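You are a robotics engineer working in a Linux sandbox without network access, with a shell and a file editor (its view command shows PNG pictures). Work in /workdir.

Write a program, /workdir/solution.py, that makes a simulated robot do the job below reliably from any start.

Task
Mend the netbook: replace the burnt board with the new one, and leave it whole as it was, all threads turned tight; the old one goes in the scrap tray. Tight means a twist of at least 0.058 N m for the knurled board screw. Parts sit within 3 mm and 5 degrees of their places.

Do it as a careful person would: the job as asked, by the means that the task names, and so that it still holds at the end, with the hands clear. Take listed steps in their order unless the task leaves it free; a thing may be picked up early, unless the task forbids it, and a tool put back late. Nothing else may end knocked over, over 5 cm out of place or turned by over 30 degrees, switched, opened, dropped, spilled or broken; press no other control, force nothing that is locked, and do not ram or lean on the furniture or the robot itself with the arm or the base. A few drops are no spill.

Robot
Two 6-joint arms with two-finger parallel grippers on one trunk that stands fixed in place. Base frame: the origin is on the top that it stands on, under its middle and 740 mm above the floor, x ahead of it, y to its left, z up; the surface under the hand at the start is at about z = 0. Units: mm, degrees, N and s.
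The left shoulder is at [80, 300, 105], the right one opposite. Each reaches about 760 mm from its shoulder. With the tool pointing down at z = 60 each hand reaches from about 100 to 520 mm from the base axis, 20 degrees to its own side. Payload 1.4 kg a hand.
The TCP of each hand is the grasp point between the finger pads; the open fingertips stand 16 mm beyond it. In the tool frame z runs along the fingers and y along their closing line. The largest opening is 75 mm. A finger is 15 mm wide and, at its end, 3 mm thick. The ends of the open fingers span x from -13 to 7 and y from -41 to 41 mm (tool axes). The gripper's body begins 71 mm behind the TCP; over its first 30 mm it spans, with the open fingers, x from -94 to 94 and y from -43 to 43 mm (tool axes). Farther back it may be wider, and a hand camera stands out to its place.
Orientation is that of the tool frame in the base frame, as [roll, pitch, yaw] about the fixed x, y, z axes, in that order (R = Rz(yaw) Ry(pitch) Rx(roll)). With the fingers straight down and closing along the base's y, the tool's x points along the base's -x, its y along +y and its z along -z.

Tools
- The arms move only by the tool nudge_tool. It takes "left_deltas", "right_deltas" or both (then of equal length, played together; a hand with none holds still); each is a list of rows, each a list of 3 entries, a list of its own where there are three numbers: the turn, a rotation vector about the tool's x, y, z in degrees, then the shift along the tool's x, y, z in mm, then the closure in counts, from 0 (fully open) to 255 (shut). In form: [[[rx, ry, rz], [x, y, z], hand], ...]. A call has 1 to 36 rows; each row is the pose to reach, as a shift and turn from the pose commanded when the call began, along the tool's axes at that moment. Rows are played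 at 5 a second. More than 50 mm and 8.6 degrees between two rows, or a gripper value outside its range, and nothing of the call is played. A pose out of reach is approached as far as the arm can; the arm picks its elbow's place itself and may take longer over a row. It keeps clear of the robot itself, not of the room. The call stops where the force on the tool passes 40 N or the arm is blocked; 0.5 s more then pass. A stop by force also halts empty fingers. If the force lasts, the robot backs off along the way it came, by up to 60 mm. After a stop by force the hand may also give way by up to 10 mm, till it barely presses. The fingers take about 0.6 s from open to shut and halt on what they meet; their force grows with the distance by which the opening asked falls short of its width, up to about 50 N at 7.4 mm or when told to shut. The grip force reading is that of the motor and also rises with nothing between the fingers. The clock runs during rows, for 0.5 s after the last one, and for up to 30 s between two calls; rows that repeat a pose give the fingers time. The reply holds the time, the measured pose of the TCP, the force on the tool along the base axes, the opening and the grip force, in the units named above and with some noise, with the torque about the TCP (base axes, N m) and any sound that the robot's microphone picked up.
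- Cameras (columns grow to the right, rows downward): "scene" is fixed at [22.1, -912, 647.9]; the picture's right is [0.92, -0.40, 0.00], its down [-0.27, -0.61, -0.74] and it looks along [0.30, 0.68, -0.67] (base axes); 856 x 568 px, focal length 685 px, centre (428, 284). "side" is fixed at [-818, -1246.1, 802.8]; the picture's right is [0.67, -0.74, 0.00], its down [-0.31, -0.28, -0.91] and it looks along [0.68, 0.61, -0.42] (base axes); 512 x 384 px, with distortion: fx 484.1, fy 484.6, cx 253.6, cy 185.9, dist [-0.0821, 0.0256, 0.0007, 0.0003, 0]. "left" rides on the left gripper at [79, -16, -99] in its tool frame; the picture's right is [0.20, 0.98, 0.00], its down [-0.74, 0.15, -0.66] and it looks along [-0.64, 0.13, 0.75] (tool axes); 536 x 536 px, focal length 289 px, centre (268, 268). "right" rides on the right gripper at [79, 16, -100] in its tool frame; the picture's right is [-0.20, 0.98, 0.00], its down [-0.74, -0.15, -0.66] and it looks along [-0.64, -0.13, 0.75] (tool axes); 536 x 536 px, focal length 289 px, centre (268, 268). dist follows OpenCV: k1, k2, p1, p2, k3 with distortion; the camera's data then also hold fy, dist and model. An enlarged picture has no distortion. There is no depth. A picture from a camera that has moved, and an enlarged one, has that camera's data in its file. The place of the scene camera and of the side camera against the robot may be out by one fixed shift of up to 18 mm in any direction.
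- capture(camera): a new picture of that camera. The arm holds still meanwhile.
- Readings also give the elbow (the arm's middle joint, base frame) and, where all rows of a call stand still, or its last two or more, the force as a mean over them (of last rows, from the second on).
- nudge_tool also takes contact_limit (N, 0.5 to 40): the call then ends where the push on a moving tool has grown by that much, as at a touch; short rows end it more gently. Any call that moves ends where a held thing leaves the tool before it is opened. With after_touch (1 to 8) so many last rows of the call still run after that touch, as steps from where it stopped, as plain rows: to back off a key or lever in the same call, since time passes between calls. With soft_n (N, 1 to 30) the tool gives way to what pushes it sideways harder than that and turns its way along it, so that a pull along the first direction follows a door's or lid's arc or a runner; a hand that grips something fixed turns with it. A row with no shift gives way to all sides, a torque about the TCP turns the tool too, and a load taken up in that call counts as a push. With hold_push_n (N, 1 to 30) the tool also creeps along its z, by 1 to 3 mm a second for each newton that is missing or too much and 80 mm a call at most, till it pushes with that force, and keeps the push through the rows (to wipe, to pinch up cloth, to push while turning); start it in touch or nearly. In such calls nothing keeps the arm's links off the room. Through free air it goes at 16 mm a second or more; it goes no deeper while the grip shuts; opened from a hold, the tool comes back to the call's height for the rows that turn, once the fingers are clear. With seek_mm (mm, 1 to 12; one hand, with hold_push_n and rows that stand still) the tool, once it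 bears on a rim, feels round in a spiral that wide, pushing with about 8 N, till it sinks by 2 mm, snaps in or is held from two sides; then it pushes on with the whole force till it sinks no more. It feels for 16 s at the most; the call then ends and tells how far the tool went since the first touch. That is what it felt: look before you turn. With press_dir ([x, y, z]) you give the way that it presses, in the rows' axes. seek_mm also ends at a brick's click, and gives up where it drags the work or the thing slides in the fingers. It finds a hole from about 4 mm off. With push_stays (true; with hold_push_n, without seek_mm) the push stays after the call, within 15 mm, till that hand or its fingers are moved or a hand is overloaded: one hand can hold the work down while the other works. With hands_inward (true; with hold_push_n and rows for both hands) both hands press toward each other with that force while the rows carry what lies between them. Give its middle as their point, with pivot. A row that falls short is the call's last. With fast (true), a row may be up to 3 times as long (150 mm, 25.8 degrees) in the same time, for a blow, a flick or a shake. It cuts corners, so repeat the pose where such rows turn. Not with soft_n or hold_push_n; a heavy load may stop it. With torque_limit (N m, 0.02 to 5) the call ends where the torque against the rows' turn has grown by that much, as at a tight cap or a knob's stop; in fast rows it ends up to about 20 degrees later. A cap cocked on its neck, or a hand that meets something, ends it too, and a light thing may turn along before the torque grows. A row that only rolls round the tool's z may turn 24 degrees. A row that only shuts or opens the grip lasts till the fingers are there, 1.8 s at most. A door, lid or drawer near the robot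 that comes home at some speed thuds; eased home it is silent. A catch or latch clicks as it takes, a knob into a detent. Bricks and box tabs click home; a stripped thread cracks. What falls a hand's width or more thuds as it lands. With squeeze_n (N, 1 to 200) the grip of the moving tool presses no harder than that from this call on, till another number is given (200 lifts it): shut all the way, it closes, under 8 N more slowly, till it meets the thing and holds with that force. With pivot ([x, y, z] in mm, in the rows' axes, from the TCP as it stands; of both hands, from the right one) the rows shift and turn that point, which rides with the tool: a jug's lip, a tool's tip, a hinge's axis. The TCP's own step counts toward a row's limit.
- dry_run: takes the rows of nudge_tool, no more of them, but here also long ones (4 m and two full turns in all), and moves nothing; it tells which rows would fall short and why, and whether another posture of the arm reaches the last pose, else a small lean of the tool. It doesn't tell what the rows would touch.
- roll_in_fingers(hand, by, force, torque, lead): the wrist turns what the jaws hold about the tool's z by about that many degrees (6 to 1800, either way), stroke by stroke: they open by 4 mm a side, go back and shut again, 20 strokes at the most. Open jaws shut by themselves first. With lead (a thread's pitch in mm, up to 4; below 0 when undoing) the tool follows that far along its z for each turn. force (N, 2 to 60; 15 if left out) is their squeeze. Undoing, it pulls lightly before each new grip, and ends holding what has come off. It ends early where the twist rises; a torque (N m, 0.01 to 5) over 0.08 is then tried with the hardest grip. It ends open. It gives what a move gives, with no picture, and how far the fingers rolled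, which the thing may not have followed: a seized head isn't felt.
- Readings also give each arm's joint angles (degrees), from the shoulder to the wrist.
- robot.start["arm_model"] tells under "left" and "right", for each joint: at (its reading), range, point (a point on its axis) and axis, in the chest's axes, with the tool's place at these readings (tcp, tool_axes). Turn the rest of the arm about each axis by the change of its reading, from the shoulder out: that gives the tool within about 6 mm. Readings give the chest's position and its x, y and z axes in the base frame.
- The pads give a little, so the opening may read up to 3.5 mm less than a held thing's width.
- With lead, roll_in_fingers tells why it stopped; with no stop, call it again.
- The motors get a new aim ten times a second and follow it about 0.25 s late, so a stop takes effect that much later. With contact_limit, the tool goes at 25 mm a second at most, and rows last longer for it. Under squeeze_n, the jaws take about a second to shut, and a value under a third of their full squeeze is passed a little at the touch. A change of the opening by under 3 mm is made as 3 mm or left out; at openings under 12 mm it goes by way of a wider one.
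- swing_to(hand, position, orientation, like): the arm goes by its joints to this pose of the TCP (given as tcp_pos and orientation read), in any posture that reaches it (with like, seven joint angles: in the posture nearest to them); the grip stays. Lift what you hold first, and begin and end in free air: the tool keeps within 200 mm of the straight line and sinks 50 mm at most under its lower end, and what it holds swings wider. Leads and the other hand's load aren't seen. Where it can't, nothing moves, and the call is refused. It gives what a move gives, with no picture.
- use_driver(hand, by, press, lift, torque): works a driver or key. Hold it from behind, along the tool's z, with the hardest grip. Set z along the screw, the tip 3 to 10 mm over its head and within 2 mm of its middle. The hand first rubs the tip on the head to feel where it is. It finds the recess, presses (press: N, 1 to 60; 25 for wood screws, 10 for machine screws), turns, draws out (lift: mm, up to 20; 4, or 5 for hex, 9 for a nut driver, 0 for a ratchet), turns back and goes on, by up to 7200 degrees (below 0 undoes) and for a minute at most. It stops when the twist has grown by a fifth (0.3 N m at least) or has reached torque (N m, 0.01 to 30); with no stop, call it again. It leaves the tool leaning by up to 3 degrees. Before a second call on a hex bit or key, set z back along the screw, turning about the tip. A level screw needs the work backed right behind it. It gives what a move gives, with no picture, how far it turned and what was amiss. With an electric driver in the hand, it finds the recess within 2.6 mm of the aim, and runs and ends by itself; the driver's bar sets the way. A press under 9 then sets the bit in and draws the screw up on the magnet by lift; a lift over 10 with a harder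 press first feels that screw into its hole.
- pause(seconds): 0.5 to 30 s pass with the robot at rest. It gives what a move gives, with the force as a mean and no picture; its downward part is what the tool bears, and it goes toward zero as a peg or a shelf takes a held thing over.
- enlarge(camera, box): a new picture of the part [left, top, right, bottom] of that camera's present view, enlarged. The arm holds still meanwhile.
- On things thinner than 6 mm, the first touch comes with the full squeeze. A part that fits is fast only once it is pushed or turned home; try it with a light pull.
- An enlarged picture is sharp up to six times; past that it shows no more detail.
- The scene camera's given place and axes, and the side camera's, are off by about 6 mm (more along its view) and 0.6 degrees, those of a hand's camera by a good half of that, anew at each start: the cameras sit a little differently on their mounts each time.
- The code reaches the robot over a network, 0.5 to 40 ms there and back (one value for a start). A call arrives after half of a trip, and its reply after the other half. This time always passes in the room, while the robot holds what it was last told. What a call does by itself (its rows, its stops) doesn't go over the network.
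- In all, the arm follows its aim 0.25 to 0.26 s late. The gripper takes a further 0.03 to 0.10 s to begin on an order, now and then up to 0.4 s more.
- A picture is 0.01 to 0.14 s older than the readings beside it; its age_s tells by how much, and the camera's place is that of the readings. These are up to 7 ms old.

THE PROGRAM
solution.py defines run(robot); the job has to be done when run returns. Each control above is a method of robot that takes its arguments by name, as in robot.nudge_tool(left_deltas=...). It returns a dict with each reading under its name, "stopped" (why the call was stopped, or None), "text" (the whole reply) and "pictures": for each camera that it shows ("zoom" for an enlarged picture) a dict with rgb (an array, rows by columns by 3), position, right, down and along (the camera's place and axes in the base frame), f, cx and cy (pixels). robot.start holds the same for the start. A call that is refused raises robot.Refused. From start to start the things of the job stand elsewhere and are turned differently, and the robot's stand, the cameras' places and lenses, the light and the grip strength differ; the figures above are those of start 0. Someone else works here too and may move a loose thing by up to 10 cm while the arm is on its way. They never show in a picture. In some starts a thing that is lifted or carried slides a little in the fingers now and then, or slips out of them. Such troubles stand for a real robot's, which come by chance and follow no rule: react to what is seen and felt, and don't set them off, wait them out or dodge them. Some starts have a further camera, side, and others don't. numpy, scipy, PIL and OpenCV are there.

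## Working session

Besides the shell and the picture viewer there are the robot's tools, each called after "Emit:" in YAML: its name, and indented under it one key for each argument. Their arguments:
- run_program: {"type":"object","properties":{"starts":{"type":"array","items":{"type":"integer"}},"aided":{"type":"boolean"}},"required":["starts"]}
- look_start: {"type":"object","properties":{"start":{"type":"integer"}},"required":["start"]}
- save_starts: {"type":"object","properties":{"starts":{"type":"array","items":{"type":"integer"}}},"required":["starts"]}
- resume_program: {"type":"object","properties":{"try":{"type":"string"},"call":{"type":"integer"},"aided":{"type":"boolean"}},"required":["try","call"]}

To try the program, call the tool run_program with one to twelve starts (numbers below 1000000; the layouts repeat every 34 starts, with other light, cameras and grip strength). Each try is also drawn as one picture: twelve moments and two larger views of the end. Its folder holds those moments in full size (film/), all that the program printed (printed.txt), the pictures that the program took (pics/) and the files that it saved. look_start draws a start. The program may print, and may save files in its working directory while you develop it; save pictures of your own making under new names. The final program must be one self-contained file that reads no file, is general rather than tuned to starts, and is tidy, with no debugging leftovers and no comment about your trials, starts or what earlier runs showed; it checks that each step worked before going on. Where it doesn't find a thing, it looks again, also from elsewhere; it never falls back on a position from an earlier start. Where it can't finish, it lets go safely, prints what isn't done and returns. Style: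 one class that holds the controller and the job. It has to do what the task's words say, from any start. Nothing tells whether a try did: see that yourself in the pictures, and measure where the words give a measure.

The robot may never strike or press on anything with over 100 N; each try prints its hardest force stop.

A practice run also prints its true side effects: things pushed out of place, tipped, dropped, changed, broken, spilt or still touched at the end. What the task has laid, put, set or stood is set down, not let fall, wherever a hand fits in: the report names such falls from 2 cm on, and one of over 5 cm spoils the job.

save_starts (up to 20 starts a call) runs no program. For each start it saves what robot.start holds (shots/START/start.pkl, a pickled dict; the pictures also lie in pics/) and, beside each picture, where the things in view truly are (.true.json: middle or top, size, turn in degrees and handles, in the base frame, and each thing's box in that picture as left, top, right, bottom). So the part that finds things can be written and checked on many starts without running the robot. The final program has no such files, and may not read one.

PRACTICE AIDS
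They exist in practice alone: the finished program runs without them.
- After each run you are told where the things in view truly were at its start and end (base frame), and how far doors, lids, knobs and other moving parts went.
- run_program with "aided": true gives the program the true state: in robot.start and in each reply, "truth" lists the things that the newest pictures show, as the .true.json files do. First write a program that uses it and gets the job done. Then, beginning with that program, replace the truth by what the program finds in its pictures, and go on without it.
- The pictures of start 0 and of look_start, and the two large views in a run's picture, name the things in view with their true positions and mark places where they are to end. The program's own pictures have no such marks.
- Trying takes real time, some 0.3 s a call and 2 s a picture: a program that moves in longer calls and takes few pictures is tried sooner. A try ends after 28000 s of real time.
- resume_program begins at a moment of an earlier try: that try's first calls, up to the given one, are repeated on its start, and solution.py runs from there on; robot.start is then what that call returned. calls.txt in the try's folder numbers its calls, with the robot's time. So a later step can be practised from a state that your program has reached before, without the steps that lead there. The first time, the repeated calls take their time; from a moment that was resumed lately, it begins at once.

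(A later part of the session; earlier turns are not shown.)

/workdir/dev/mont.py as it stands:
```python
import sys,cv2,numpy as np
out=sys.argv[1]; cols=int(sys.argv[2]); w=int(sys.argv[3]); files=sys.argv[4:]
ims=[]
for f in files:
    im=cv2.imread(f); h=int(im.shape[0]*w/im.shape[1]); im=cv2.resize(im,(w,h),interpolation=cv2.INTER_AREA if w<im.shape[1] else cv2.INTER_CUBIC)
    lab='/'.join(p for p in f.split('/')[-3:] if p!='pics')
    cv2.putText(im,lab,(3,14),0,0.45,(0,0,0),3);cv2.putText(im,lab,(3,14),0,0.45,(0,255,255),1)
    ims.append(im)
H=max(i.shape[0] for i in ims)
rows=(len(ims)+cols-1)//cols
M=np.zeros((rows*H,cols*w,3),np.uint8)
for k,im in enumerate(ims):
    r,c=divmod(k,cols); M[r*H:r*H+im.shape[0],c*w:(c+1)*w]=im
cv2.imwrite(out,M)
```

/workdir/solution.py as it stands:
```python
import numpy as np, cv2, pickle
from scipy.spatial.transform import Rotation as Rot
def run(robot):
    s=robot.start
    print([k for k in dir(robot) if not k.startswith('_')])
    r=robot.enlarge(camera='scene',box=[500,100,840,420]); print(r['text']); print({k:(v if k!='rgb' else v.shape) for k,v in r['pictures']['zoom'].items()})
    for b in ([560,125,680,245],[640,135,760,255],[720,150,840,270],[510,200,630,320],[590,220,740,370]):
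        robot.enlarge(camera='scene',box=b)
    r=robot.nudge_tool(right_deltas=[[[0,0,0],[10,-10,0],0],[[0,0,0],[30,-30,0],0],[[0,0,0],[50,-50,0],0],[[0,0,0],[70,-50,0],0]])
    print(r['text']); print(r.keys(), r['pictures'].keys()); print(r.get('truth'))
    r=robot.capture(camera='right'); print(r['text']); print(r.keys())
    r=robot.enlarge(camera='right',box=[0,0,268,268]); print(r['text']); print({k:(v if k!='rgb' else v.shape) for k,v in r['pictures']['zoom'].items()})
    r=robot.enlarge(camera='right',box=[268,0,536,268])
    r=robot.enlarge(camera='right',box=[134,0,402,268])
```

View /workdir/view/m1.jpg

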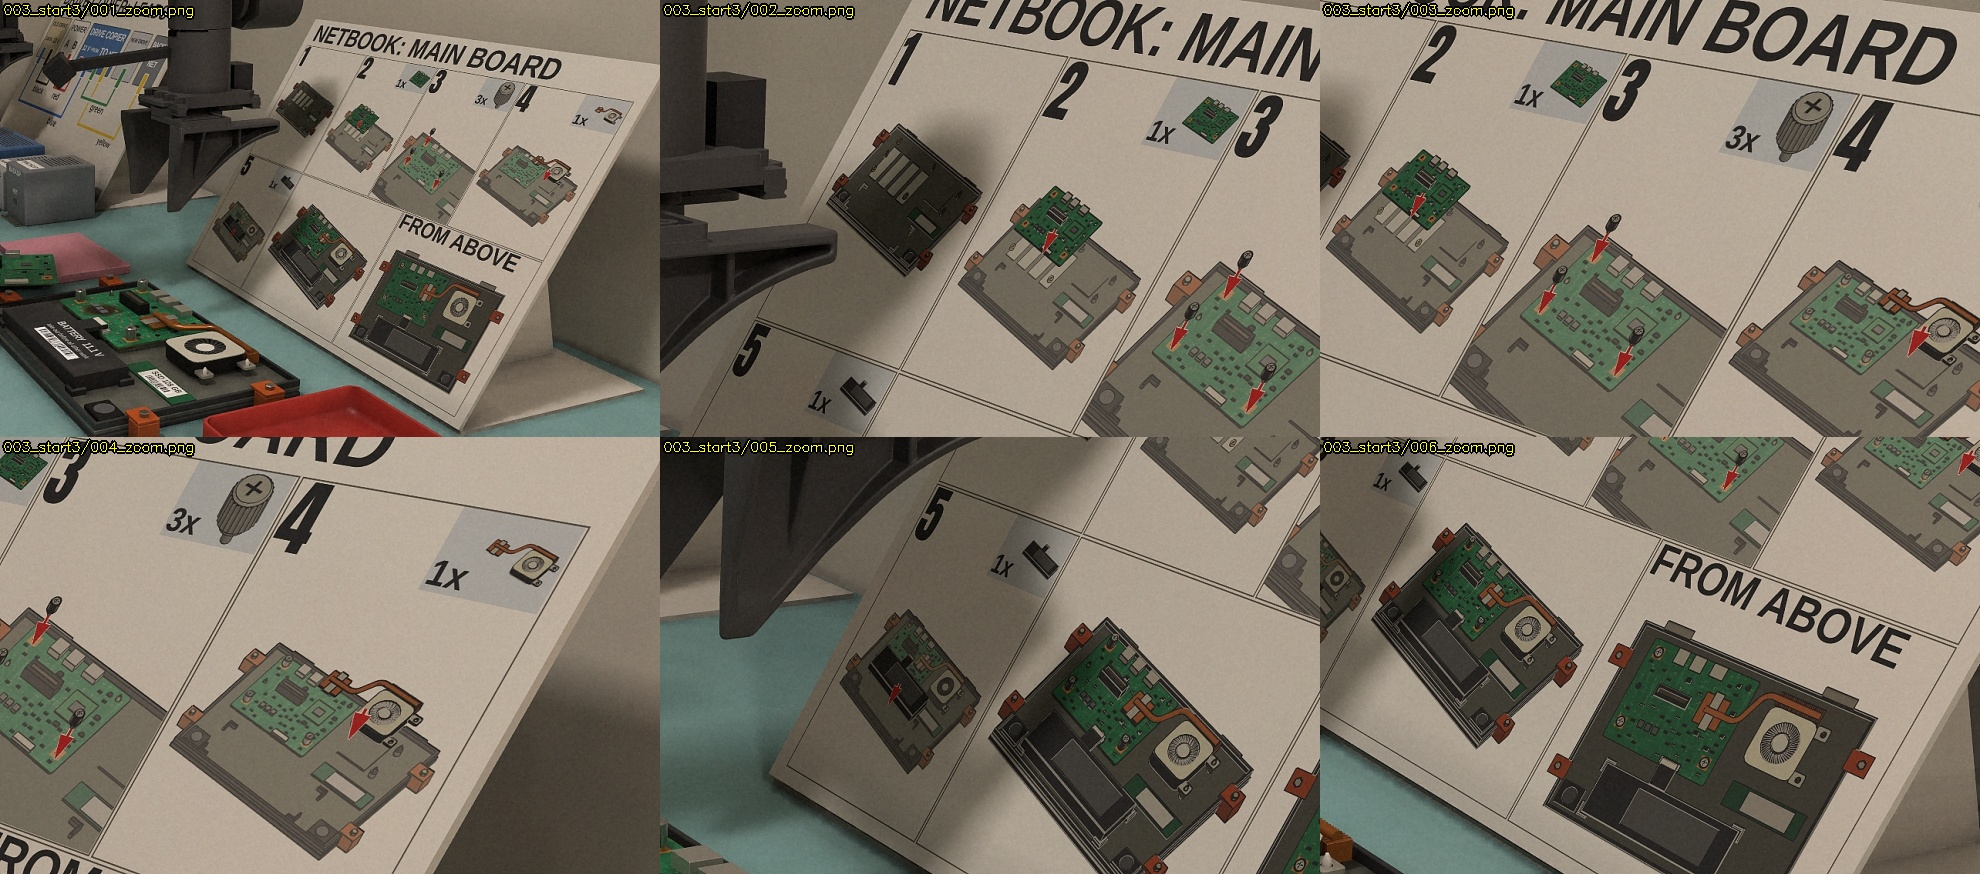

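View /workdir/view/m2.jpg

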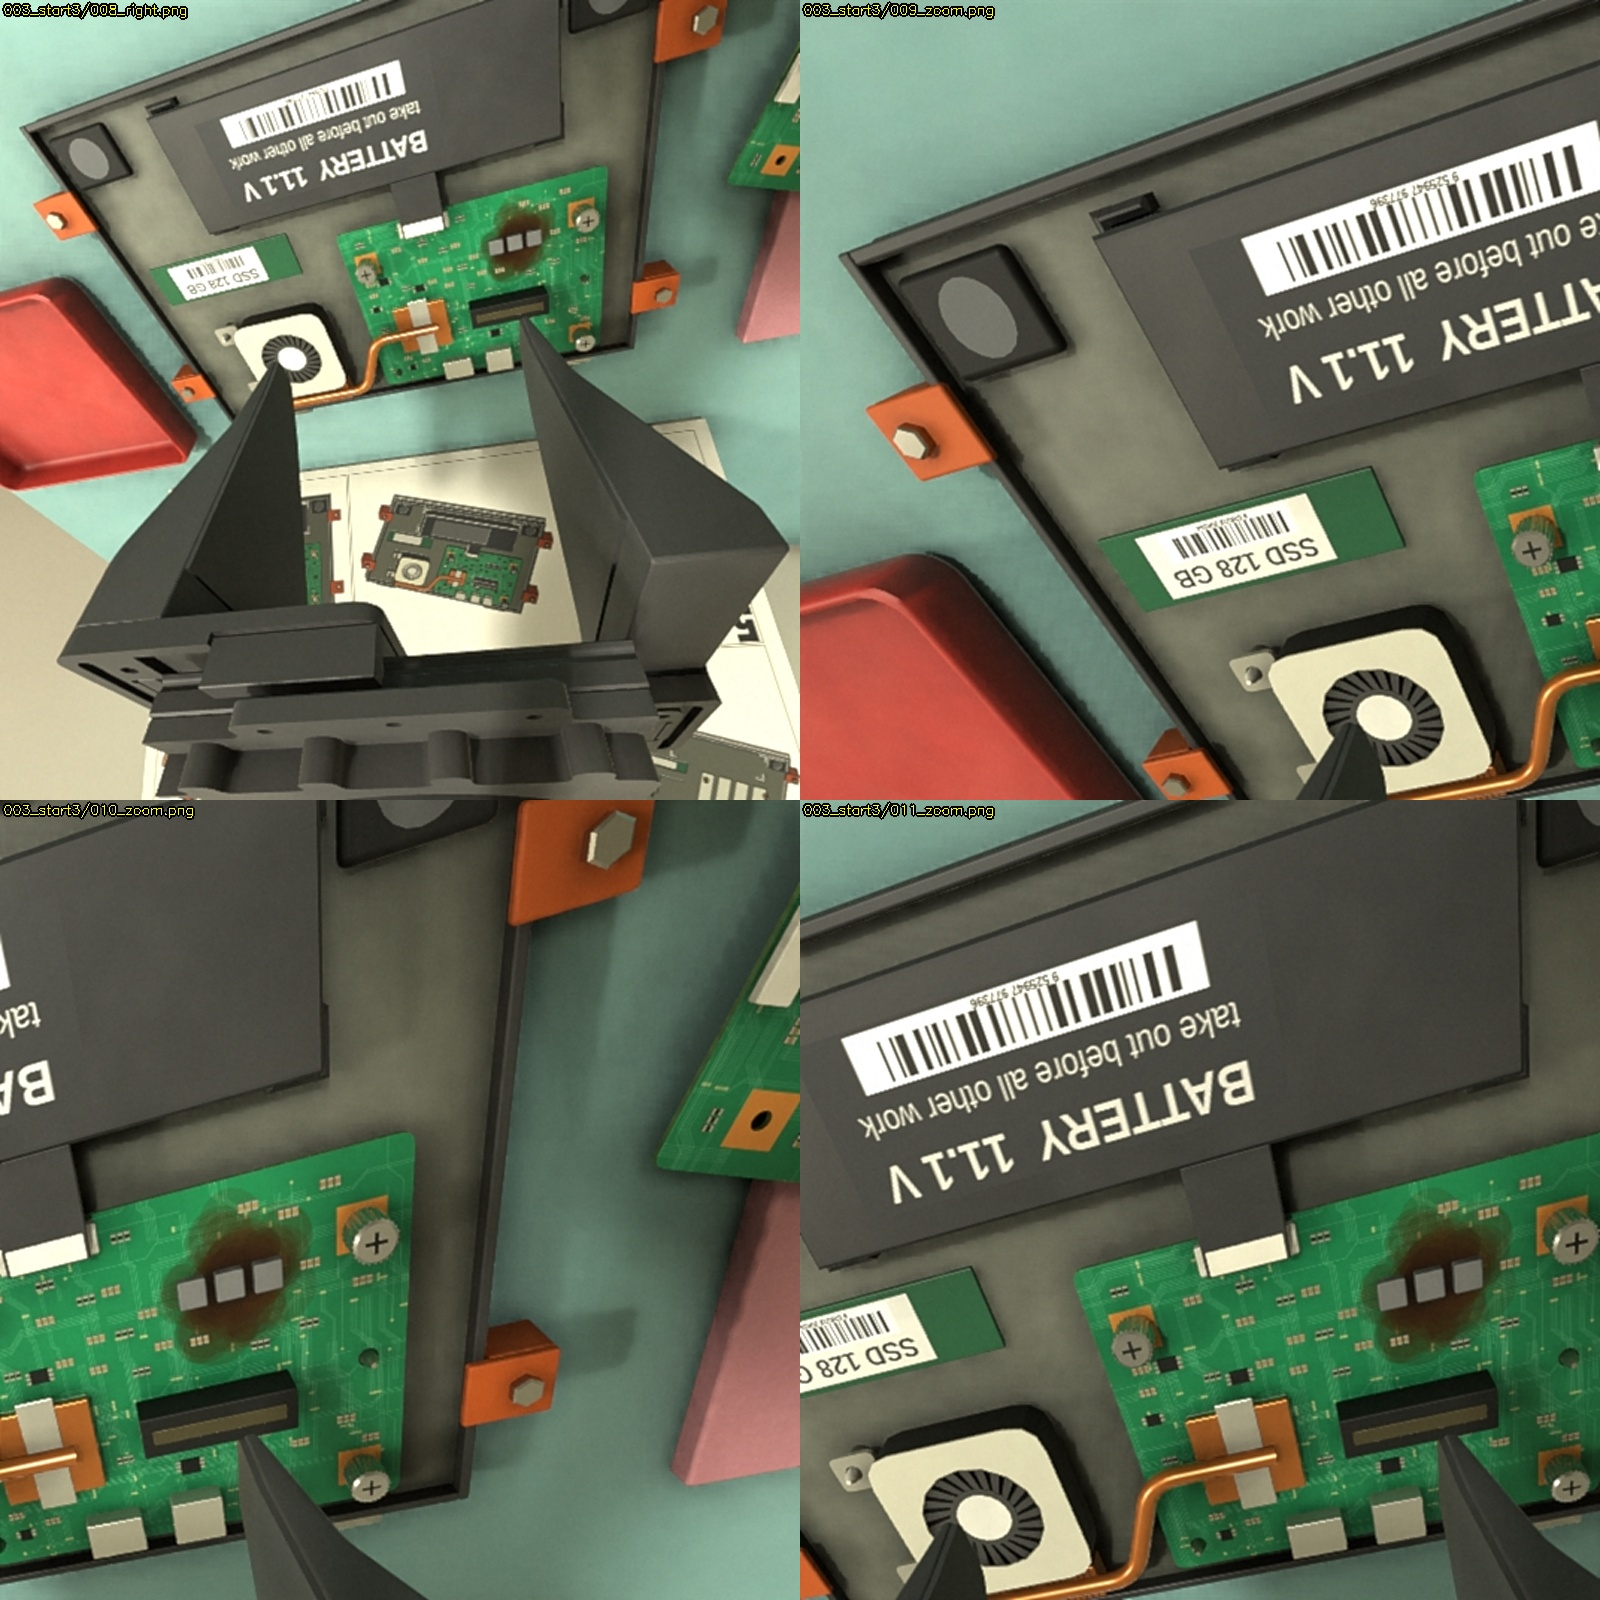

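```bash
cd /workdir && cat > dev/lib0.py <<'E'
import numpy as np, cv2, pickle, time
from scipy.spatial.transform import Rotation as Rot
R0=np.diag([-1.,1,-1])
def ori(yaw,pitch=0,roll=0):
    return Rot.from_euler('ZYX',[yaw,pitch,roll],degrees=True).as_matrix()@R0
class A:
    def __init__(s,robot,h='right'):
        s.r=robot; s.h=h; s.last=robot.start; s.g=0; s.log=[]; s.shots=[]
    def pose(s):
        return np.array(s.last[s.h+'_tcp_pos']),Rot.from_euler('xyz',s.last[s.h+'_orientation'],degrees=True).as_matrix()
    def nudge(s,rows,**k):
        s.last=s.r.nudge_tool(**{s.h+'_deltas':rows},**k)
        s.log.append((rows,{a:b for a,b in s.last.items() if a not in('pictures','truth')}))
        if s.last['stopped']: print('STOP',s.last['stopped'])
        return s.last
    def go(s,p,R,g=None,step=30,**k):
        if g is not None: s.g=g
        p0,Rm=s.pose(); d=Rm.T@(np.array(p,float)-p0); w=np.degrees(Rot.from_matrix(Rm.T@R).as_rotvec())
        n=int(max(1,np.ceil(np.linalg.norm(d)/step),np.ceil(np.linalg.norm(w)/8)))
        return s.nudge([[list(w*i/n),list(d*i/n),s.g] for i in range(1,n+1)],**k)
    def shot(s,box=None,cam=None):
        cam=cam or s.h
        r=s.r.capture(camera=cam) if box is None else s.r.enlarge(camera=cam,box=[int(b) for b in box])
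        p=r['pictures'][cam if box is None else 'zoom']
        s.shots.append(dict(p,cam=cam,box=box,q=s.last[s.h+'_joint angles'],pose=s.pose(),width=s.last[s.h+'_width'],force=s.last[s.h+'_contact_force'],moment=s.last[s.h+'_moment']))
        return p
def proj(p,X):
    d=np.array(X,float)-p['position']; z=d@p['along']
    return np.stack([p['cx']+p['f']*(d@p['right'])/z,p['cy']+p['f']*(d@p['down'])/z],-1)
E
cat dev/lib0.py > solution.py; cat >> solution.py <<'E'
def run(robot):
    import os; print(os.getcwd(), os.listdir('.'))
    a=A(robot); t=time.time()
    c=np.array([340,-257,0.])
    for (dx,dy,z,yaw,pit) in [(0,0,130,0,0),(-20,0,200,0,15),(-70,20,120,0,35),(30,40,70,0,0),(50,-50,70,0,0),(-30,0,70,0,0),(-30,-60,70,-20,0),(-20,70,70,30,0),
        (0,40,130,90,0),(20,70,70,90,0),(-40,-30,70,80,0),(30,-40,70,80,0),(0,0,130,45,0),(0,-40,130,-90,0),(30,20,70,-90,0),(-40,-70,70,-90,0),(40,-70,70,-90,0),(0,0,130,-45,0)]:
        a.go(c+[dx,dy,z],ori(yaw,pit))
        print(np.round(a.pose()[0]-c-[dx,dy,z],1),a.last['right_joint angles'],a.last['right_contact_force'],a.last['right_moment'])
        a.shot(); a.shot([134,20,402,288])
    print('t',time.time()-t); t=time.time()
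    a.go(c+[0,0,90],ori(0))
    for ax in range(3):
        for sg in (1,-1,-1,1):
            for i in range(5):
                d=[0,0,0]; d[ax]=0.6*sg
                r=a.nudge([[[0,0,0],d,0]])
                print(ax,sg,r['right_tcp_pos'],r['right_orientation'],r['right_joint angles'],r['right_contact_force'],r['right_moment'])
    print('t',time.time()-t); t=time.time()
    a.go([200,-480,90],ori(-50))
    sc=robot.start['pictures']['scene']
    for g in (0,60,120,180,220,255):
        a.nudge([[[0,0,0],[0,0,0],g]]); print(g,a.last['right_width'],a.last['right_finger_force'])
        a.shot(); a.shot([150,150,400,400])
    a.shot([223,205,313,295])
    for yaw,g in ((-50,255),(-20,200),(20,200),(-110,200)):
        a.go([200,-480,90],ori(yaw),g)
        u=proj(sc,a.pose()[0]+[0,0,25]); a.shot([u[0]-100,u[1]-66,u[0]+100,u[1]+66],'scene')
    pickle.dump((a.shots,a.log),open('data1.pkl','wb'))
E
```

```text
(no output)
```

Emit:
run_program:
  starts: [0]
  aided: true

```text
start 0: the program ran to its end; ended at 86 s after 143 calls; force stops 0; side effects: none; picture: runs/004_start0/film.png
truly, at the start (base frame, mm): new board middle [408.0, 28.0, 16.0], turned -103.0 degrees; knurled board screw middle [403.0, -167.0, 19.0], turned -90.0 degrees; knurled board screw middle [336.0, -167.0, 19.0], turned -90.0 degrees; knurled board screw middle [336.0, -272.0, 19.0], turned -90.0 degrees; netbook cooler middle [382.0, -303.0, 20.0], turned -90.0 degrees; netbook battery middle [289.0, -257.0, 18.0], turned -90.0 degrees; burnt board middle [366.0, -219.0, 21.0], turned -90.0 degrees; scrap top [354.0, -526.0, 4.0], turned -112.0 degrees; red power plug middle [292.0, 223.0, 6.0], turned 180.0 degrees; netbook leaflet middle [595.0,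 -293.0, 133.0], turned -94.0 degrees; yellow network plug middle [327.0, 167.0, 7.0], turned 180.0 degrees; wiring chart middle [603.0, 375.0, 133.0], turned -90.0 degrees; black power plug middle [222.0, 218.0, 6.0], turned 180.0 degrees; green data plug middle [257.0, 163.0, 5.0], turned 180.0 degrees; scrap tray middle [354.0, -526.0, 13.0], turned -112.0 degrees; blue data plug middle [187.0, 173.0, 5.0], turned 180.0 degrees
truly, at the end (base frame, mm): new board middle [408.0, 28.0, 16.0], turned -103.0 degrees; netbook cooler middle [382.0, -303.0, 20.0], turned -90.0 degrees; netbook battery middle [289.0, -257.0, 18.0], turned -90.0 degrees; burnt board middle [366.0, -219.0, 21.0], turned -90.0 degrees; scrap top [354.0, -526.0, 4.0], turned -112.0 degrees; scrap tray middle [354.0, -526.0, 13.0], turned -112.0 degrees; red power plug middle [292.0, 223.0, 6.0], turned 180.0 degrees; yellow network plug middle [327.0, 167.0, 7.0], turned 180.0 degrees; wiring chart middle [603.0, 375.0, 133.0], turned -90.0 degrees; black power plug middle [222.0, 218.0, 6.0], turned 180.0 degrees; green data plug middle [257.0, 163.0, 5.0], turned 180.0 degrees; blue data plug middle [187.0, 173.0, 5.0], turned 180.0 degrees; foam pad middle [395.0, -2.0, 5.0], turned -79.0 degrees; netbook leaflet middle [595.0, -293.0, 133.0], turned -94.0 degrees
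] [3.9, -0.1, 0.1] [-0.01, 0.03, -0.01]
2 1 [338.6, -256.2, 91.0] [179.9, 0.0, -179.5] [7.7, 12.1, 0.0, 98.8, 69.0, 89.9, 7.2] [2.9, 0.1, 1.1] [0.0, 0.04, 0.01]
2 1 [338.5, -256.2, 91.0] [179.9, 0.0, -179.5] [7.7, 12.1, 0.0, 98.9, 69.0, 89.9, 7.2] [3.0, 0.3, 1.0] [0.01, 0.01, -0.03]
2 1 [339.4, -256.9, 90.6] [179.9, 0.1, -179.6] [7.6, 12.2, 0.0, 98.9, 68.8, 89.9, 7.2] [0.7, -0.1, 0.8] [-0.01, 0.02, 0.01]
2 1 [339.1, -256.9, 90.1] [179.9, 0.1, -179.6] [7.6, 12.2, 0.0, 99.1, 68.7, 89.9, 7.2] [2.4, 0.0, 1.0] [-0.01, 0.03, 0.0]
2 -1 [338.8, -256.3, 90.0] [179.9, 0.0, -179.5] [7.7, 12.2, 0.0, 99.1, 68.8, 89.9, 7.2] [-1.7, -1.1, 0.2] [-0.03, -0.01, 0.05]
2 -1 [338.9, -256.2, 90.0] [179.9, 0.0, -179.5] [7.7, 12.2, 0.0, 99.1, 68.7, 89.9, 7.2] [-0.2, -0.2, -0.8] [0.02, 0.04, 0.04]
2 -1 [339.8, -256.7, 90.9] [179.9, 0.2, -179.5] [7.6, 12.2, 0.0, 98.8, 68.8, 89.9, 7.2] [-1.4, -0.4, -1.6] [0.0, 0.03, 0.02]
2 -1 [339.8, -256.7, 90.9] [179.9, 0.2, -179.5] [7.6, 12.2, 0.0, 98.8, 68.8, 89.9, 7.2] [-2.3, -0.4, -1.5] [0.0, -0.02, 0.02]
2 -1 [340.1, -256.4, 92.0] [179.9, 0.2, -179.5] [7.6, 12.2, 0.0, 98.6, 69.0, 89.9, 7.2] [-2.8, 0.3, -1.6] [0.0, -0.04, 0.02]
2 -1 [339.6, -256.1, 92.2] [179.9, 0.2, -179.5] [7.7, 12.1, 0.0, 98.6, 69.1, 89.9, 7.2] [-0.9, -0.9, -2.7] [0.0, -0.04, 0.01]
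2 -1 [339.9, -256.1, 92.4] [179.9, 0.2, -179.5] [7.7, 12.2, 0.0, 98.5, 69.2, 89.9, 7.2] [-1.6, -0.8, -2.2] [-0.03, -0.04, -0.01]
2 -1 [339.7, -255.8, 93.4] [179.9, 0.1, -179.5] [7.8, 12.1, 0.0, 98.3, 69.4, 89.9, 7.2] [2.3, -0.3, -0.6] [0.01, -0.06, 0.04]
2 -1 [339.8, -255.8, 93.4] [179.9, 0.1, -179.5] [7.7, 12.1, 0.0, 98.3, 69.4, 89.9, 7.2] [0.7, -1.0, -0.7] [0.01, -0.01, 0.0]
2 -1 [339.0, -256.1, 94.1] [179.9, 0.0, -179.4] [7.7, 12.1, 0.0, 98.2, 69.7, 89.9, 7.2] [1.6, 0.0, -0.2] [0.02, -0.05, 0.0]
2 1 [339.1, -256.4, 93.9] [179.9, 0.0, -179.5] [7.7, 12.1, 0.0, 98.2, 69.6, 89.9, 7.2] [4.4, 0.3, 0.2] [-0.03, 0.03, -0.01]
2 1 [339.1, -256.4, 93.9] [179.9, 0.0, -179.5] [7.7, 12.1, 0.0, 98.2, 69.6, 89.9, 7.2] [3.0, 0.1, 0.2] [0.01, 0.0, 0.0]
2 1 [338.0, -257.1, 92.9] [179.9, -0.1, -179.6] [7.6, 12.1, 0.0, 98.6, 69.5, 89.9, 7.2] [1.1, -0.3, -1.5] [0.04, 0.0, 0.0]
2 1 [338.3, -256.7, 92.7] [179.9, -0.1, -179.5] [7.6, 12.1, 0.0, 98.5, 69.4, 89.9, 7.2] [-3.0, 0.0, -1.7] [-0.02, 0.04, 0.0]
2 1 [338.1, -257.0, 91.7] [179.9, -0.1, -179.5] [7.6, 12.0, 0.0, 98.9, 69.2, 89.9, 7.2] [5.2, 1.3, 0.9] [-0.01, 0.04, 0.01]
t 38.36265230178833
0 74.9 0.1
60 57.0 0.1
120 39.9 0.0
180 22.0 0.0
220 10.1 0.0
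255 0.0 38.5
```

```bash
cd /workdir; ls runs runs/*start0; cat runs/*start0/printed.txt
```

```text
runs:
003_start3
004_start0

runs/004_start0:
calls.txt
data1.pkl
film
film.png
pics
printed.txt
solution.py
/workdir/runs/004_start0 ['.link', 'solution.py', 'printed.txt', 'pics']
[-0.3 -0.1  0.5] [7.6, 12.1, 0.0, 90.0, 78.2, 89.9, 7.3] [-4.2, -2.0, -2.4] [0.01, -0.01, 0.02]
[ 16.8  -0.2 -48. ] [7.4, 15.1, 0.0, 82.0, 86.6, 89.5, 7.3] [4.7, 0.0, 1.9] [0.04, -0.14, -0.04]
[ 66.5 -20.4  31.4] [7.3, 15.2, 0.0, 82.2, 86.6, 89.4, 7.3] [-0.3, -0.2, 0.1] [-0.01, -0.17, -0.01]
[-7.1  0.8 -0.7] [13.4, 20.9, 0.0, 92.8, 67.6, 89.5, 13.3] [-0.6, -0.8, 1.5] [0.01, 0.01, 0.05]
[-0.9  1.2  0. ] [-0.9, 22.9, 0.0, 89.4, 67.4, 90.1, -0.7] [-7.0, 0.8, -1.0] [0.04, -0.06, -0.08]
[-0.5 -0.5  0.3] [8.3, 6.9, 0.0, 109.9, 63.5, 90.0, 7.9] [5.0, 1.3, 1.4] [0.04, 0.06, 0.06]
[ 0.7 -1.  -1. ] [-6.3, 6.4, 0.0, 110.7, 63.1, 90.3, 13.6] [-4.9, -0.1, -1.0] [0.05, -0.02, 0.05]
[2.5 1.9 0.9] [24.4, 13.5, 0.0, 101.7, 64.4, 89.9, -5.1] [-1.9, -0.9, -0.9] [0.02, -0.02, -0.03]
[ 0.7  0.4 -1.3] [24.4, 8.3, 0.0, 94.9, 77.3, 90.0, -65.5] [-0.3, 0.4, -1.7] [0.06, -0.02, -0.03]
[-1.  -0.2  0.7] [27.8, 15.2, 0.0, 99.8, 64.9, 90.1, -62.8] [-3.7, -2.8, -0.6] [-0.05, -0.01, 0.09]
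[-2.8 -1.   0.4] [12.6, -2.9, 0.0, 120.0, 63.1, 89.9, -66.8] [3.9, 1.1, 1.0] [-0.05, -0.02, -0.03]
[2.2 2.  1.3] [8.7, 11.8, 0.0, 103.8, 63.8, 90.1, -71.1] [-6.1, 0.4, -1.3] [0.0, -0.05, -0.08]
[-0.1 -1.9 -2. ] [13.1, 10.3, 0.0, 92.6, 77.2, 89.9, -32.6] [3.1, 0.0, -1.1] [0.01, -0.05, 0.06]
[0.1 0.2 1. ] [-8.2, 2.7, 0.0, 100.4, 77.2, 90.1, 81.6] [5.0, -0.6, 2.1] [-0.02, 0.02, 0.05]
[1.2 0.7 1.6] [3.6, 9.5, 0.0, 106.5, 63.6, 89.9, 93.9] [-0.6, 0.7, 0.3] [0.0, 0.03, 0.02]
[-1.1 -1.3 -2.9] [-16.6, -3.2, 0.0, 121.0, 62.4, 90.3, 73.7] [3.7, -0.3, 0.1] [-0.05, 0.06, -0.04]
[-0.2 -1.4  2.5] [-12.7, 12.8, 0.0, 102.3, 64.4, 90.0, 77.0] [-5.5, 0.6, -1.8] [-0.04, -0.02, 0.03]
[ 1.4  1.  -2. ] [2.1, 9.1, 0.0, 94.2, 77.0, 89.7, 47.7] [1.8, 0.6, -0.7] [0.01, 0.02, -0.04]
t 40.78404426574707
0 1 [338.9, -256.8, 92.3] [179.9, 0.1, -179.9] [7.6, 12.0, 0.0, 98.7, 69.2, 89.9, 7.4] [0.1, 0.1, 2.6] [-0.04, 0.04, -0.04]
0 1 [337.5, -256.8, 91.6] [179.9, -0.1, -179.8] [7.6, 11.9, 0.0, 99.0, 69.1, 89.9, 7.4] [3.4, 0.3, 0.9] [0.04, 0.03, -0.06]
0 1 [337.5, -256.8, 91.5] [179.9, -0.1, -179.8] [7.6, 11.9, 0.0, 99.0, 69.1, 89.9, 7.4] [3.1, -0.1, 1.0] [-0.01, -0.01, -0.01]
0 1 [337.3, -256.8, 92.0] [179.9, -0.1, -179.8] [7.6, 11.9, 0.0, 99.0, 69.2, 89.9, 7.4] [2.9, 1.0, 0.6] [-0.03, 0.03, -0.02]
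0 1 [336.3, -256.5, 91.7] [179.9, -0.1, -179.7] [7.7, 11.7, 0.0, 99.3, 69.1, 89.9, 7.4] [6.1, 0.1, 1.4] [0.0, 0.03, -0.02]
0 -1 [336.4, -256.3, 91.5] [179.9, -0.1, -179.7] [7.8, 11.7, 0.0, 99.3, 69.1, 89.9, 7.4] [-1.4, -0.5, -0.9] [0.0, 0.01, 0.02]
0 -1 [336.4, -256.3, 91.5] [179.9, -0.1, -179.7] [7.8, 11.7, 0.0, 99.3, 69.1, 89.9, 7.4] [-1.1, -1.6, -0.7] [-0.02, 0.0, -0.04]
0 -1 [338.4, -256.3, 92.5] [179.9, 0.2, -179.7] [7.7, 11.8, 0.0, 98.9, 69.1, 89.9, 7.4] [-3.7, -0.9, -1.1] [0.01, 0.0, 0.01]
0 -1 [339.4, -255.7, 92.6] [179.8, 0.2, -179.7] [7.8, 12.1, 0.0, 98.6, 69.1, 89.9, 7.4] [-4.0, -0.7, -1.9] [0.0, -0.03, -0.04]
0 -1 [340.7, -256.0, 92.7] [179.8, 0.3, -179.7] [7.7, 12.2, 0.0, 98.3, 69.1, 89.9, 7.4] [-4.8, -1.0, -1.8] [0.0, -0.05, -0.06]
0 -1 [340.8, -256.0, 92.7] [179.8, 0.3, -179.7] [7.7, 12.2, 0.0, 98.3, 69.1, 89.9, 7.4] [-3.8, -0.5, -2.1] [0.01, -0.03, -0.02]
0 -1 [340.8, -256.0, 92.7] [179.8, 0.3, -179.7] [7.7, 12.2, 0.0, 98.3, 69.1, 89.9, 7.4] [-4.0, -0.2, -1.1] [0.0, -0.03, -0.03]
0 -1 [340.8, -255.8, 92.4] [179.9, 0.2, -179.7] [7.7, 12.3, 0.0, 98.3, 69.2, 89.9, 7.4] [-6.8, -1.6, -2.0] [-0.03, -0.05, 0.01]
0 -1 [341.0, -255.8, 92.4] [179.8, 0.3, -179.7] [7.7, 12.3, 0.0, 98.3, 69.1, 89.9, 7.4] [-3.0, -1.1, -1.0] [-0.01, -0.02, -0.03]
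0 -1 [342.2, -256.1, 92.4] [179.8, 0.3, -179.8] [7.6, 12.5, 0.0, 98.0, 69.2, 89.9, 7.4] [-3.9, -2.3, -1.3] [0.01, -0.02, -0.02]
0 1 [342.2, -256.1, 92.4] [179.8, 0.3, -179.8] [7.6, 12.5, 0.0, 98.0, 69.2, 89.9, 7.4] [-4.0, -0.2, -1.9] [0.0, -0.02, -0.03]
0 1 [341.7, -256.3, 92.2] [179.9, 0.2, -179.8] [7.6, 12.5, 0.0, 98.1, 69.2, 89.9, 7.4] [2.9, 0.5, 0.8] [0.0, 0.0, 0.0]
0 1 [341.3, -255.8, 92.1] [179.9, 0.2, -179.7] [7.7, 12.5, 0.0, 98.2, 69.2, 89.9, 7.4] [3.1, 0.5, 1.5] [-0.04, -0.03, -0.01]
0 1 [339.9, -255.8, 92.3] [179.9, 0.1, -179.7] [7.8, 12.3, 0.0, 98.4, 69.2, 89.9, 7.4] [4.3, 0.2, 0.4] [0.02, -0.06, 0.0]
0 1 [339.9, -255.8, 92.2] [179.9, 0.1, -179.7] [7.8, 12.3, 0.0, 98.4, 69.2, 89.9, 7.4] [3.9, -0.1, 0.6] [-0.03, 0.0, -0.05]
1 1 [339.4, -255.5, 91.8] [179.9, 0.0, -179.6] [7.8, 12.2, 0.0, 98.5, 69.2, 89.9, 7.4] [3.7, 0.3, -0.2] [0.0, 0.04, -0.02]
1 1 [339.4, -255.5, 91.8] [179.9, 0.0, -179.6] [7.8, 12.2, 0.0, 98.5, 69.2, 89.9, 7.4] [4.0, -0.7, 0.6] [-0.02, -0.02, -0.02]
1 1 [339.6, -255.4, 91.9] [179.9, 0.0, -179.6] [7.8, 12.2, 0.0, 98.5, 69.2, 89.9, 7.4] [4.4, 0.9, 0.6] [-0.03, 0.0, -0.01]
1 1 [339.1, -254.3, 91.5] [179.9, 0.0, -179.4] [8.1, 12.2, 0.0, 98.6, 69.1, 89.9, 7.5] [3.9, 0.1, 1.0] [0.0, 0.0, 0.02]
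1 1 [339.1, -253.9, 91.4] [179.9, 0.0, -179.4] [8.1, 12.3, 0.0, 98.6, 69.1, 89.9, 7.5] [0.3, 0.1, -0.2] [0.01, 0.0, 0.03]
1 -1 [338.9, -254.2, 91.3] [179.9, -0.1, -179.4] [8.1, 12.2, 0.0, 98.7, 69.1, 89.9, 7.5] [3.5, -0.1, 1.0] [-0.01, 0.03, 0.03]
1 -1 [339.4, -254.8, 91.8] [179.9, 0.0, -179.5] [8.0, 12.3, 0.0, 98.5, 69.2, 89.9, 7.5] [-0.8, 1.2, -1.6] [0.03, 0.0, 0.02]
1 -1 [339.0, -254.9, 91.8] [179.9, 0.0, -179.5] [7.9, 12.2, 0.0, 98.6, 69.2, 89.9, 7.5] [2.8, 1.0, 0.8] [0.0, 0.0, 0.0]
1 -1 [338.4, -255.7, 91.7] [179.9, -0.1, -179.6] [7.8, 12.2, 0.0, 98.7, 69.2, 89.9, 7.4] [3.4, 0.6, 0.7] [-0.05, 0.03, -0.02]
1 -1 [338.4, -255.7, 91.6] [179.9, -0.1, -179.6] [7.8, 12.2, 0.0, 98.7, 69.2, 89.9, 7.4] [3.3, 1.3, 1.3] [-0.03, 0.04, -0.01]
1 -1 [338.8, -256.6, 91.5] [179.9, -0.1, -179.7] [7.6, 12.2, 0.0, 98.7, 69.1, 89.9, 7.4] [3.9, 1.1, 0.5] [0.0, -0.02, -0.02]
1 -1 [339.3, -257.6, 92.0] [179.9, 0.0, -179.8] [7.5, 12.2, 0.0, 98.7, 69.2, 89.9, 7.3] [2.5, 0.8, -0.9] [0.01, 0.0, -0.03]
1 -1 [339.3, -257.6, 92.0] [179.9, 0.0, -179.8] [7.5, 12.2, 0.0, 98.7, 69.2, 89.9, 7.3] [1.3, 1.1, -0.1] [0.01, 0.05, -0.08]
1 -1 [339.3, -257.6, 92.0] [179.9, 0.0, -179.8] [7.5, 12.2, 0.0, 98.7, 69.2, 89.9, 7.3] [1.5, 0.7, -1.4] [-0.03, -0.03, -0.06]
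1 -1 [339.4, -258.4, 91.9] [179.9, 0.0, -179.8] [7.3, 12.2, 0.0, 98.7, 69.2, 89.9, 7.1] [1.5, 0.7, 0.2] [0.0, 0.01, -0.03]
1 1 [339.4, -258.4, 91.9] [179.9, 0.0, -179.8] [7.3, 12.2, 0.0, 98.7, 69.2, 89.9, 7.1] [0.3, 1.9, 0.3] [-0.03, -0.02, -0.03]
1 1 [339.2, -257.9, 91.8] [179.9, 0.0, -179.8] [7.4, 12.1, 0.0, 98.7, 69.2, 89.9, 7.2] [3.5, 0.1, 0.3] [-0.01, 0.0, -0.04]
1 1 [339.0, -256.9, 91.7] [179.9, 0.0, -179.6] [7.6, 12.2, 0.0, 98.7, 69.2, 89.9, 7.2] [1.3, 0.1, -0.6] [0.01, 0.02, -0.01]
1 1 [338.9, -256.5, 91.7] [179.9, 0.0, -179.5] [7.7, 12.2, 0.0, 98.7, 69.2, 89.9, 7.2] [1.2, -1.1, -0.3] [0.01, -0.01, -0.01]
1 1 [339.0, -256.0, 92.1] [179.9, 0.0, -179.4] [7.8, 12.2, 0.0, 98.6, 69.2, 89.9, 7.2] [-1.4, -0.2, -0.9] [-0.02, -0.01, -0.01]
2 1 [339.0, -256.2, 92.0] [179.9, 0.0, -179.5] [7.7, 12.1, 0.0, 98.6, 69.2, 89.9, 7.2] [3.9, -0.1, 0.1] [-0.01, 0.03, -0.01]
2 1 [338.6, -256.2, 91.0] [179.9, 0.0, -179.5] [7.7, 12.1, 0.0, 98.8, 69.0, 89.9, 7.2] [2.9, 0.1, 1.1] [0.0, 0.04, 0.01]
2 1 [338.5, -256.2, 91.0] [179.9, 0.0, -179.5] [7.7, 12.1, 0.0, 98.9, 69.0, 89.9, 7.2] [3.0, 0.3, 1.0] [0.01, 0.01, -0.03]
2 1 [339.4, -256.9, 90.6] [179.9, 0.1, -179.6] [7.6, 12.2, 0.0, 98.9, 68.8, 89.9, 7.2] [0.7, -0.1, 0.8] [-0.01, 0.02, 0.01]
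2 1 [339.1, -256.9, 90.1] [179.9, 0.1, -179.6] [7.6, 12.2, 0.0, 99.1, 68.7, 89.9, 7.2] [2.4, 0.0, 1.0] [-0.01, 0.03, 0.0]
2 -1 [338.8, -256.3, 90.0] [179.9, 0.0, -179.5] [7.7, 12.2, 0.0, 99.1, 68.8, 89.9, 7.2] [-1.7, -1.1, 0.2] [-0.03, -0.01, 0.05]
2 -1 [338.9, -256.2, 90.0] [179.9, 0.0, -179.5] [7.7, 12.2, 0.0, 99.1, 68.7, 89.9, 7.2] [-0.2, -0.2, -0.8] [0.02, 0.04, 0.04]
2 -1 [339.8, -256.7, 90.9] [179.9, 0.2, -179.5] [7.6, 12.2, 0.0, 98.8, 68.8, 89.9, 7.2] [-1.4, -0.4, -1.6] [0.0, 0.03, 0.02]
2 -1 [339.8, -256.7, 90.9] [179.9, 0.2, -179.5] [7.6, 12.2, 0.0, 98.8, 68.8, 89.9, 7.2] [-2.3, -0.4, -1.5] [0.0, -0.02, 0.02]
2 -1 [340.1, -256.4, 92.0] [179.9, 0.2, -179.5] [7.6, 12.2, 0.0, 98.6, 69.0, 89.9, 7.2] [-2.8, 0.3, -1.6] [0.0, -0.04, 0.02]
2 -1 [339.6, -256.1, 92.2] [179.9, 0.2, -179.5] [7.7, 12.1, 0.0, 98.6, 69.1, 89.9, 7.2] [-0.9, -0.9, -2.7] [0.0, -0.04, 0.01]
2 -1 [339.9, -256.1, 92.4] [179.9, 0.2, -179.5] [7.7, 12.2, 0.0, 98.5, 69.2, 89.9, 7.2] [-1.6, -0.8, -2.2] [-0.03, -0.04, -0.01]
2 -1 [339.7, -255.8, 93.4] [179.9, 0.1, -179.5] [7.8, 12.1, 0.0, 98.3, 69.4, 89.9, 7.2] [2.3, -0.3, -0.6] [0.01, -0.06, 0.04]
2 -1 [339.8, -255.8, 93.4] [179.9, 0.1, -179.5] [7.7, 12.1, 0.0, 98.3, 69.4, 89.9, 7.2] [0.7, -1.0, -0.7] [0.01, -0.01, 0.0]
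2 -1 [339.0, -256.1, 94.1] [179.9, 0.0, -179.4] [7.7, 12.1, 0.0, 98.2, 69.7, 89.9, 7.2] [1.6, 0.0, -0.2] [0.02, -0.05, 0.0]
2 1 [339.1, -256.4, 93.9] [179.9, 0.0, -179.5] [7.7, 12.1, 0.0, 98.2, 69.6, 89.9, 7.2] [4.4, 0.3, 0.2] [-0.03, 0.03, -0.01]
2 1 [339.1, -256.4, 93.9] [179.9, 0.0, -179.5] [7.7, 12.1, 0.0, 98.2, 69.6, 89.9, 7.2] [3.0, 0.1, 0.2] [0.01, 0.0, 0.0]
2 1 [338.0, -257.1, 92.9] [179.9, -0.1, -179.6] [7.6, 12.1, 0.0, 98.6, 69.5, 89.9, 7.2] [1.1, -0.3, -1.5] [0.04, 0.0, 0.0]
2 1 [338.3, -256.7, 92.7] [179.9, -0.1, -179.5] [7.6, 12.1, 0.0, 98.5, 69.4, 89.9, 7.2] [-3.0, 0.0, -1.7] [-0.02, 0.04, 0.0]
2 1 [338.1, -257.0, 91.7] [179.9, -0.1, -179.5] [7.6, 12.0, 0.0, 98.9, 69.2, 89.9, 7.2] [5.2, 1.3, 0.9] [-0.01, 0.04, 0.01]
t 38.36265230178833
0 74.9 0.1
60 57.0 0.1
120 39.9 0.0
180 22.0 0.0
220 10.1 0.0
255 0.0 38.5
```

```bash
cd /workdir && ls runs/004_start0/pics/*.png | tail -17 | tr '\n' ' '; F=($(ls runs/004_start0/pics/*.png | tail -17)); python3 dev/mont.py view/m1.jpg 3 536 ${F[1]} ${F[5]} ${F[7]} ${F[9]} ${F[11]} ${F[12]} ${F[0]} ${F[6]} ${F[10]}; python3 dev/mont.py view/m2.jpg 2 800 ${F[@]:13}
```

```text
runs/004_start0/pics/131_right.png runs/004_start0/pics/132_zoom.png runs/004_start0/pics/134_right.png runs/004_start0/pics/135_zoom.png runs/004_start0/pics/137_right.png runs/004_start0/pics/138_zoom.png runs/004_start0/pics/140_right.png runs/004_start0/pics/141_zoom.png runs/004_start0/pics/143_right.png runs/004_start0/pics/144_zoom.png runs/004_start0/pics/147_right.png runs/004_start0/pics/148_zoom.png runs/004_start0/pics/149_zoom.png runs/004_start0/pics/151_zoom.png runs/004_start0/pics/153_zoom.png runs/004_start0/pics/155_zoom.png runs/004_start0/pics/158_zoom.png 
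```

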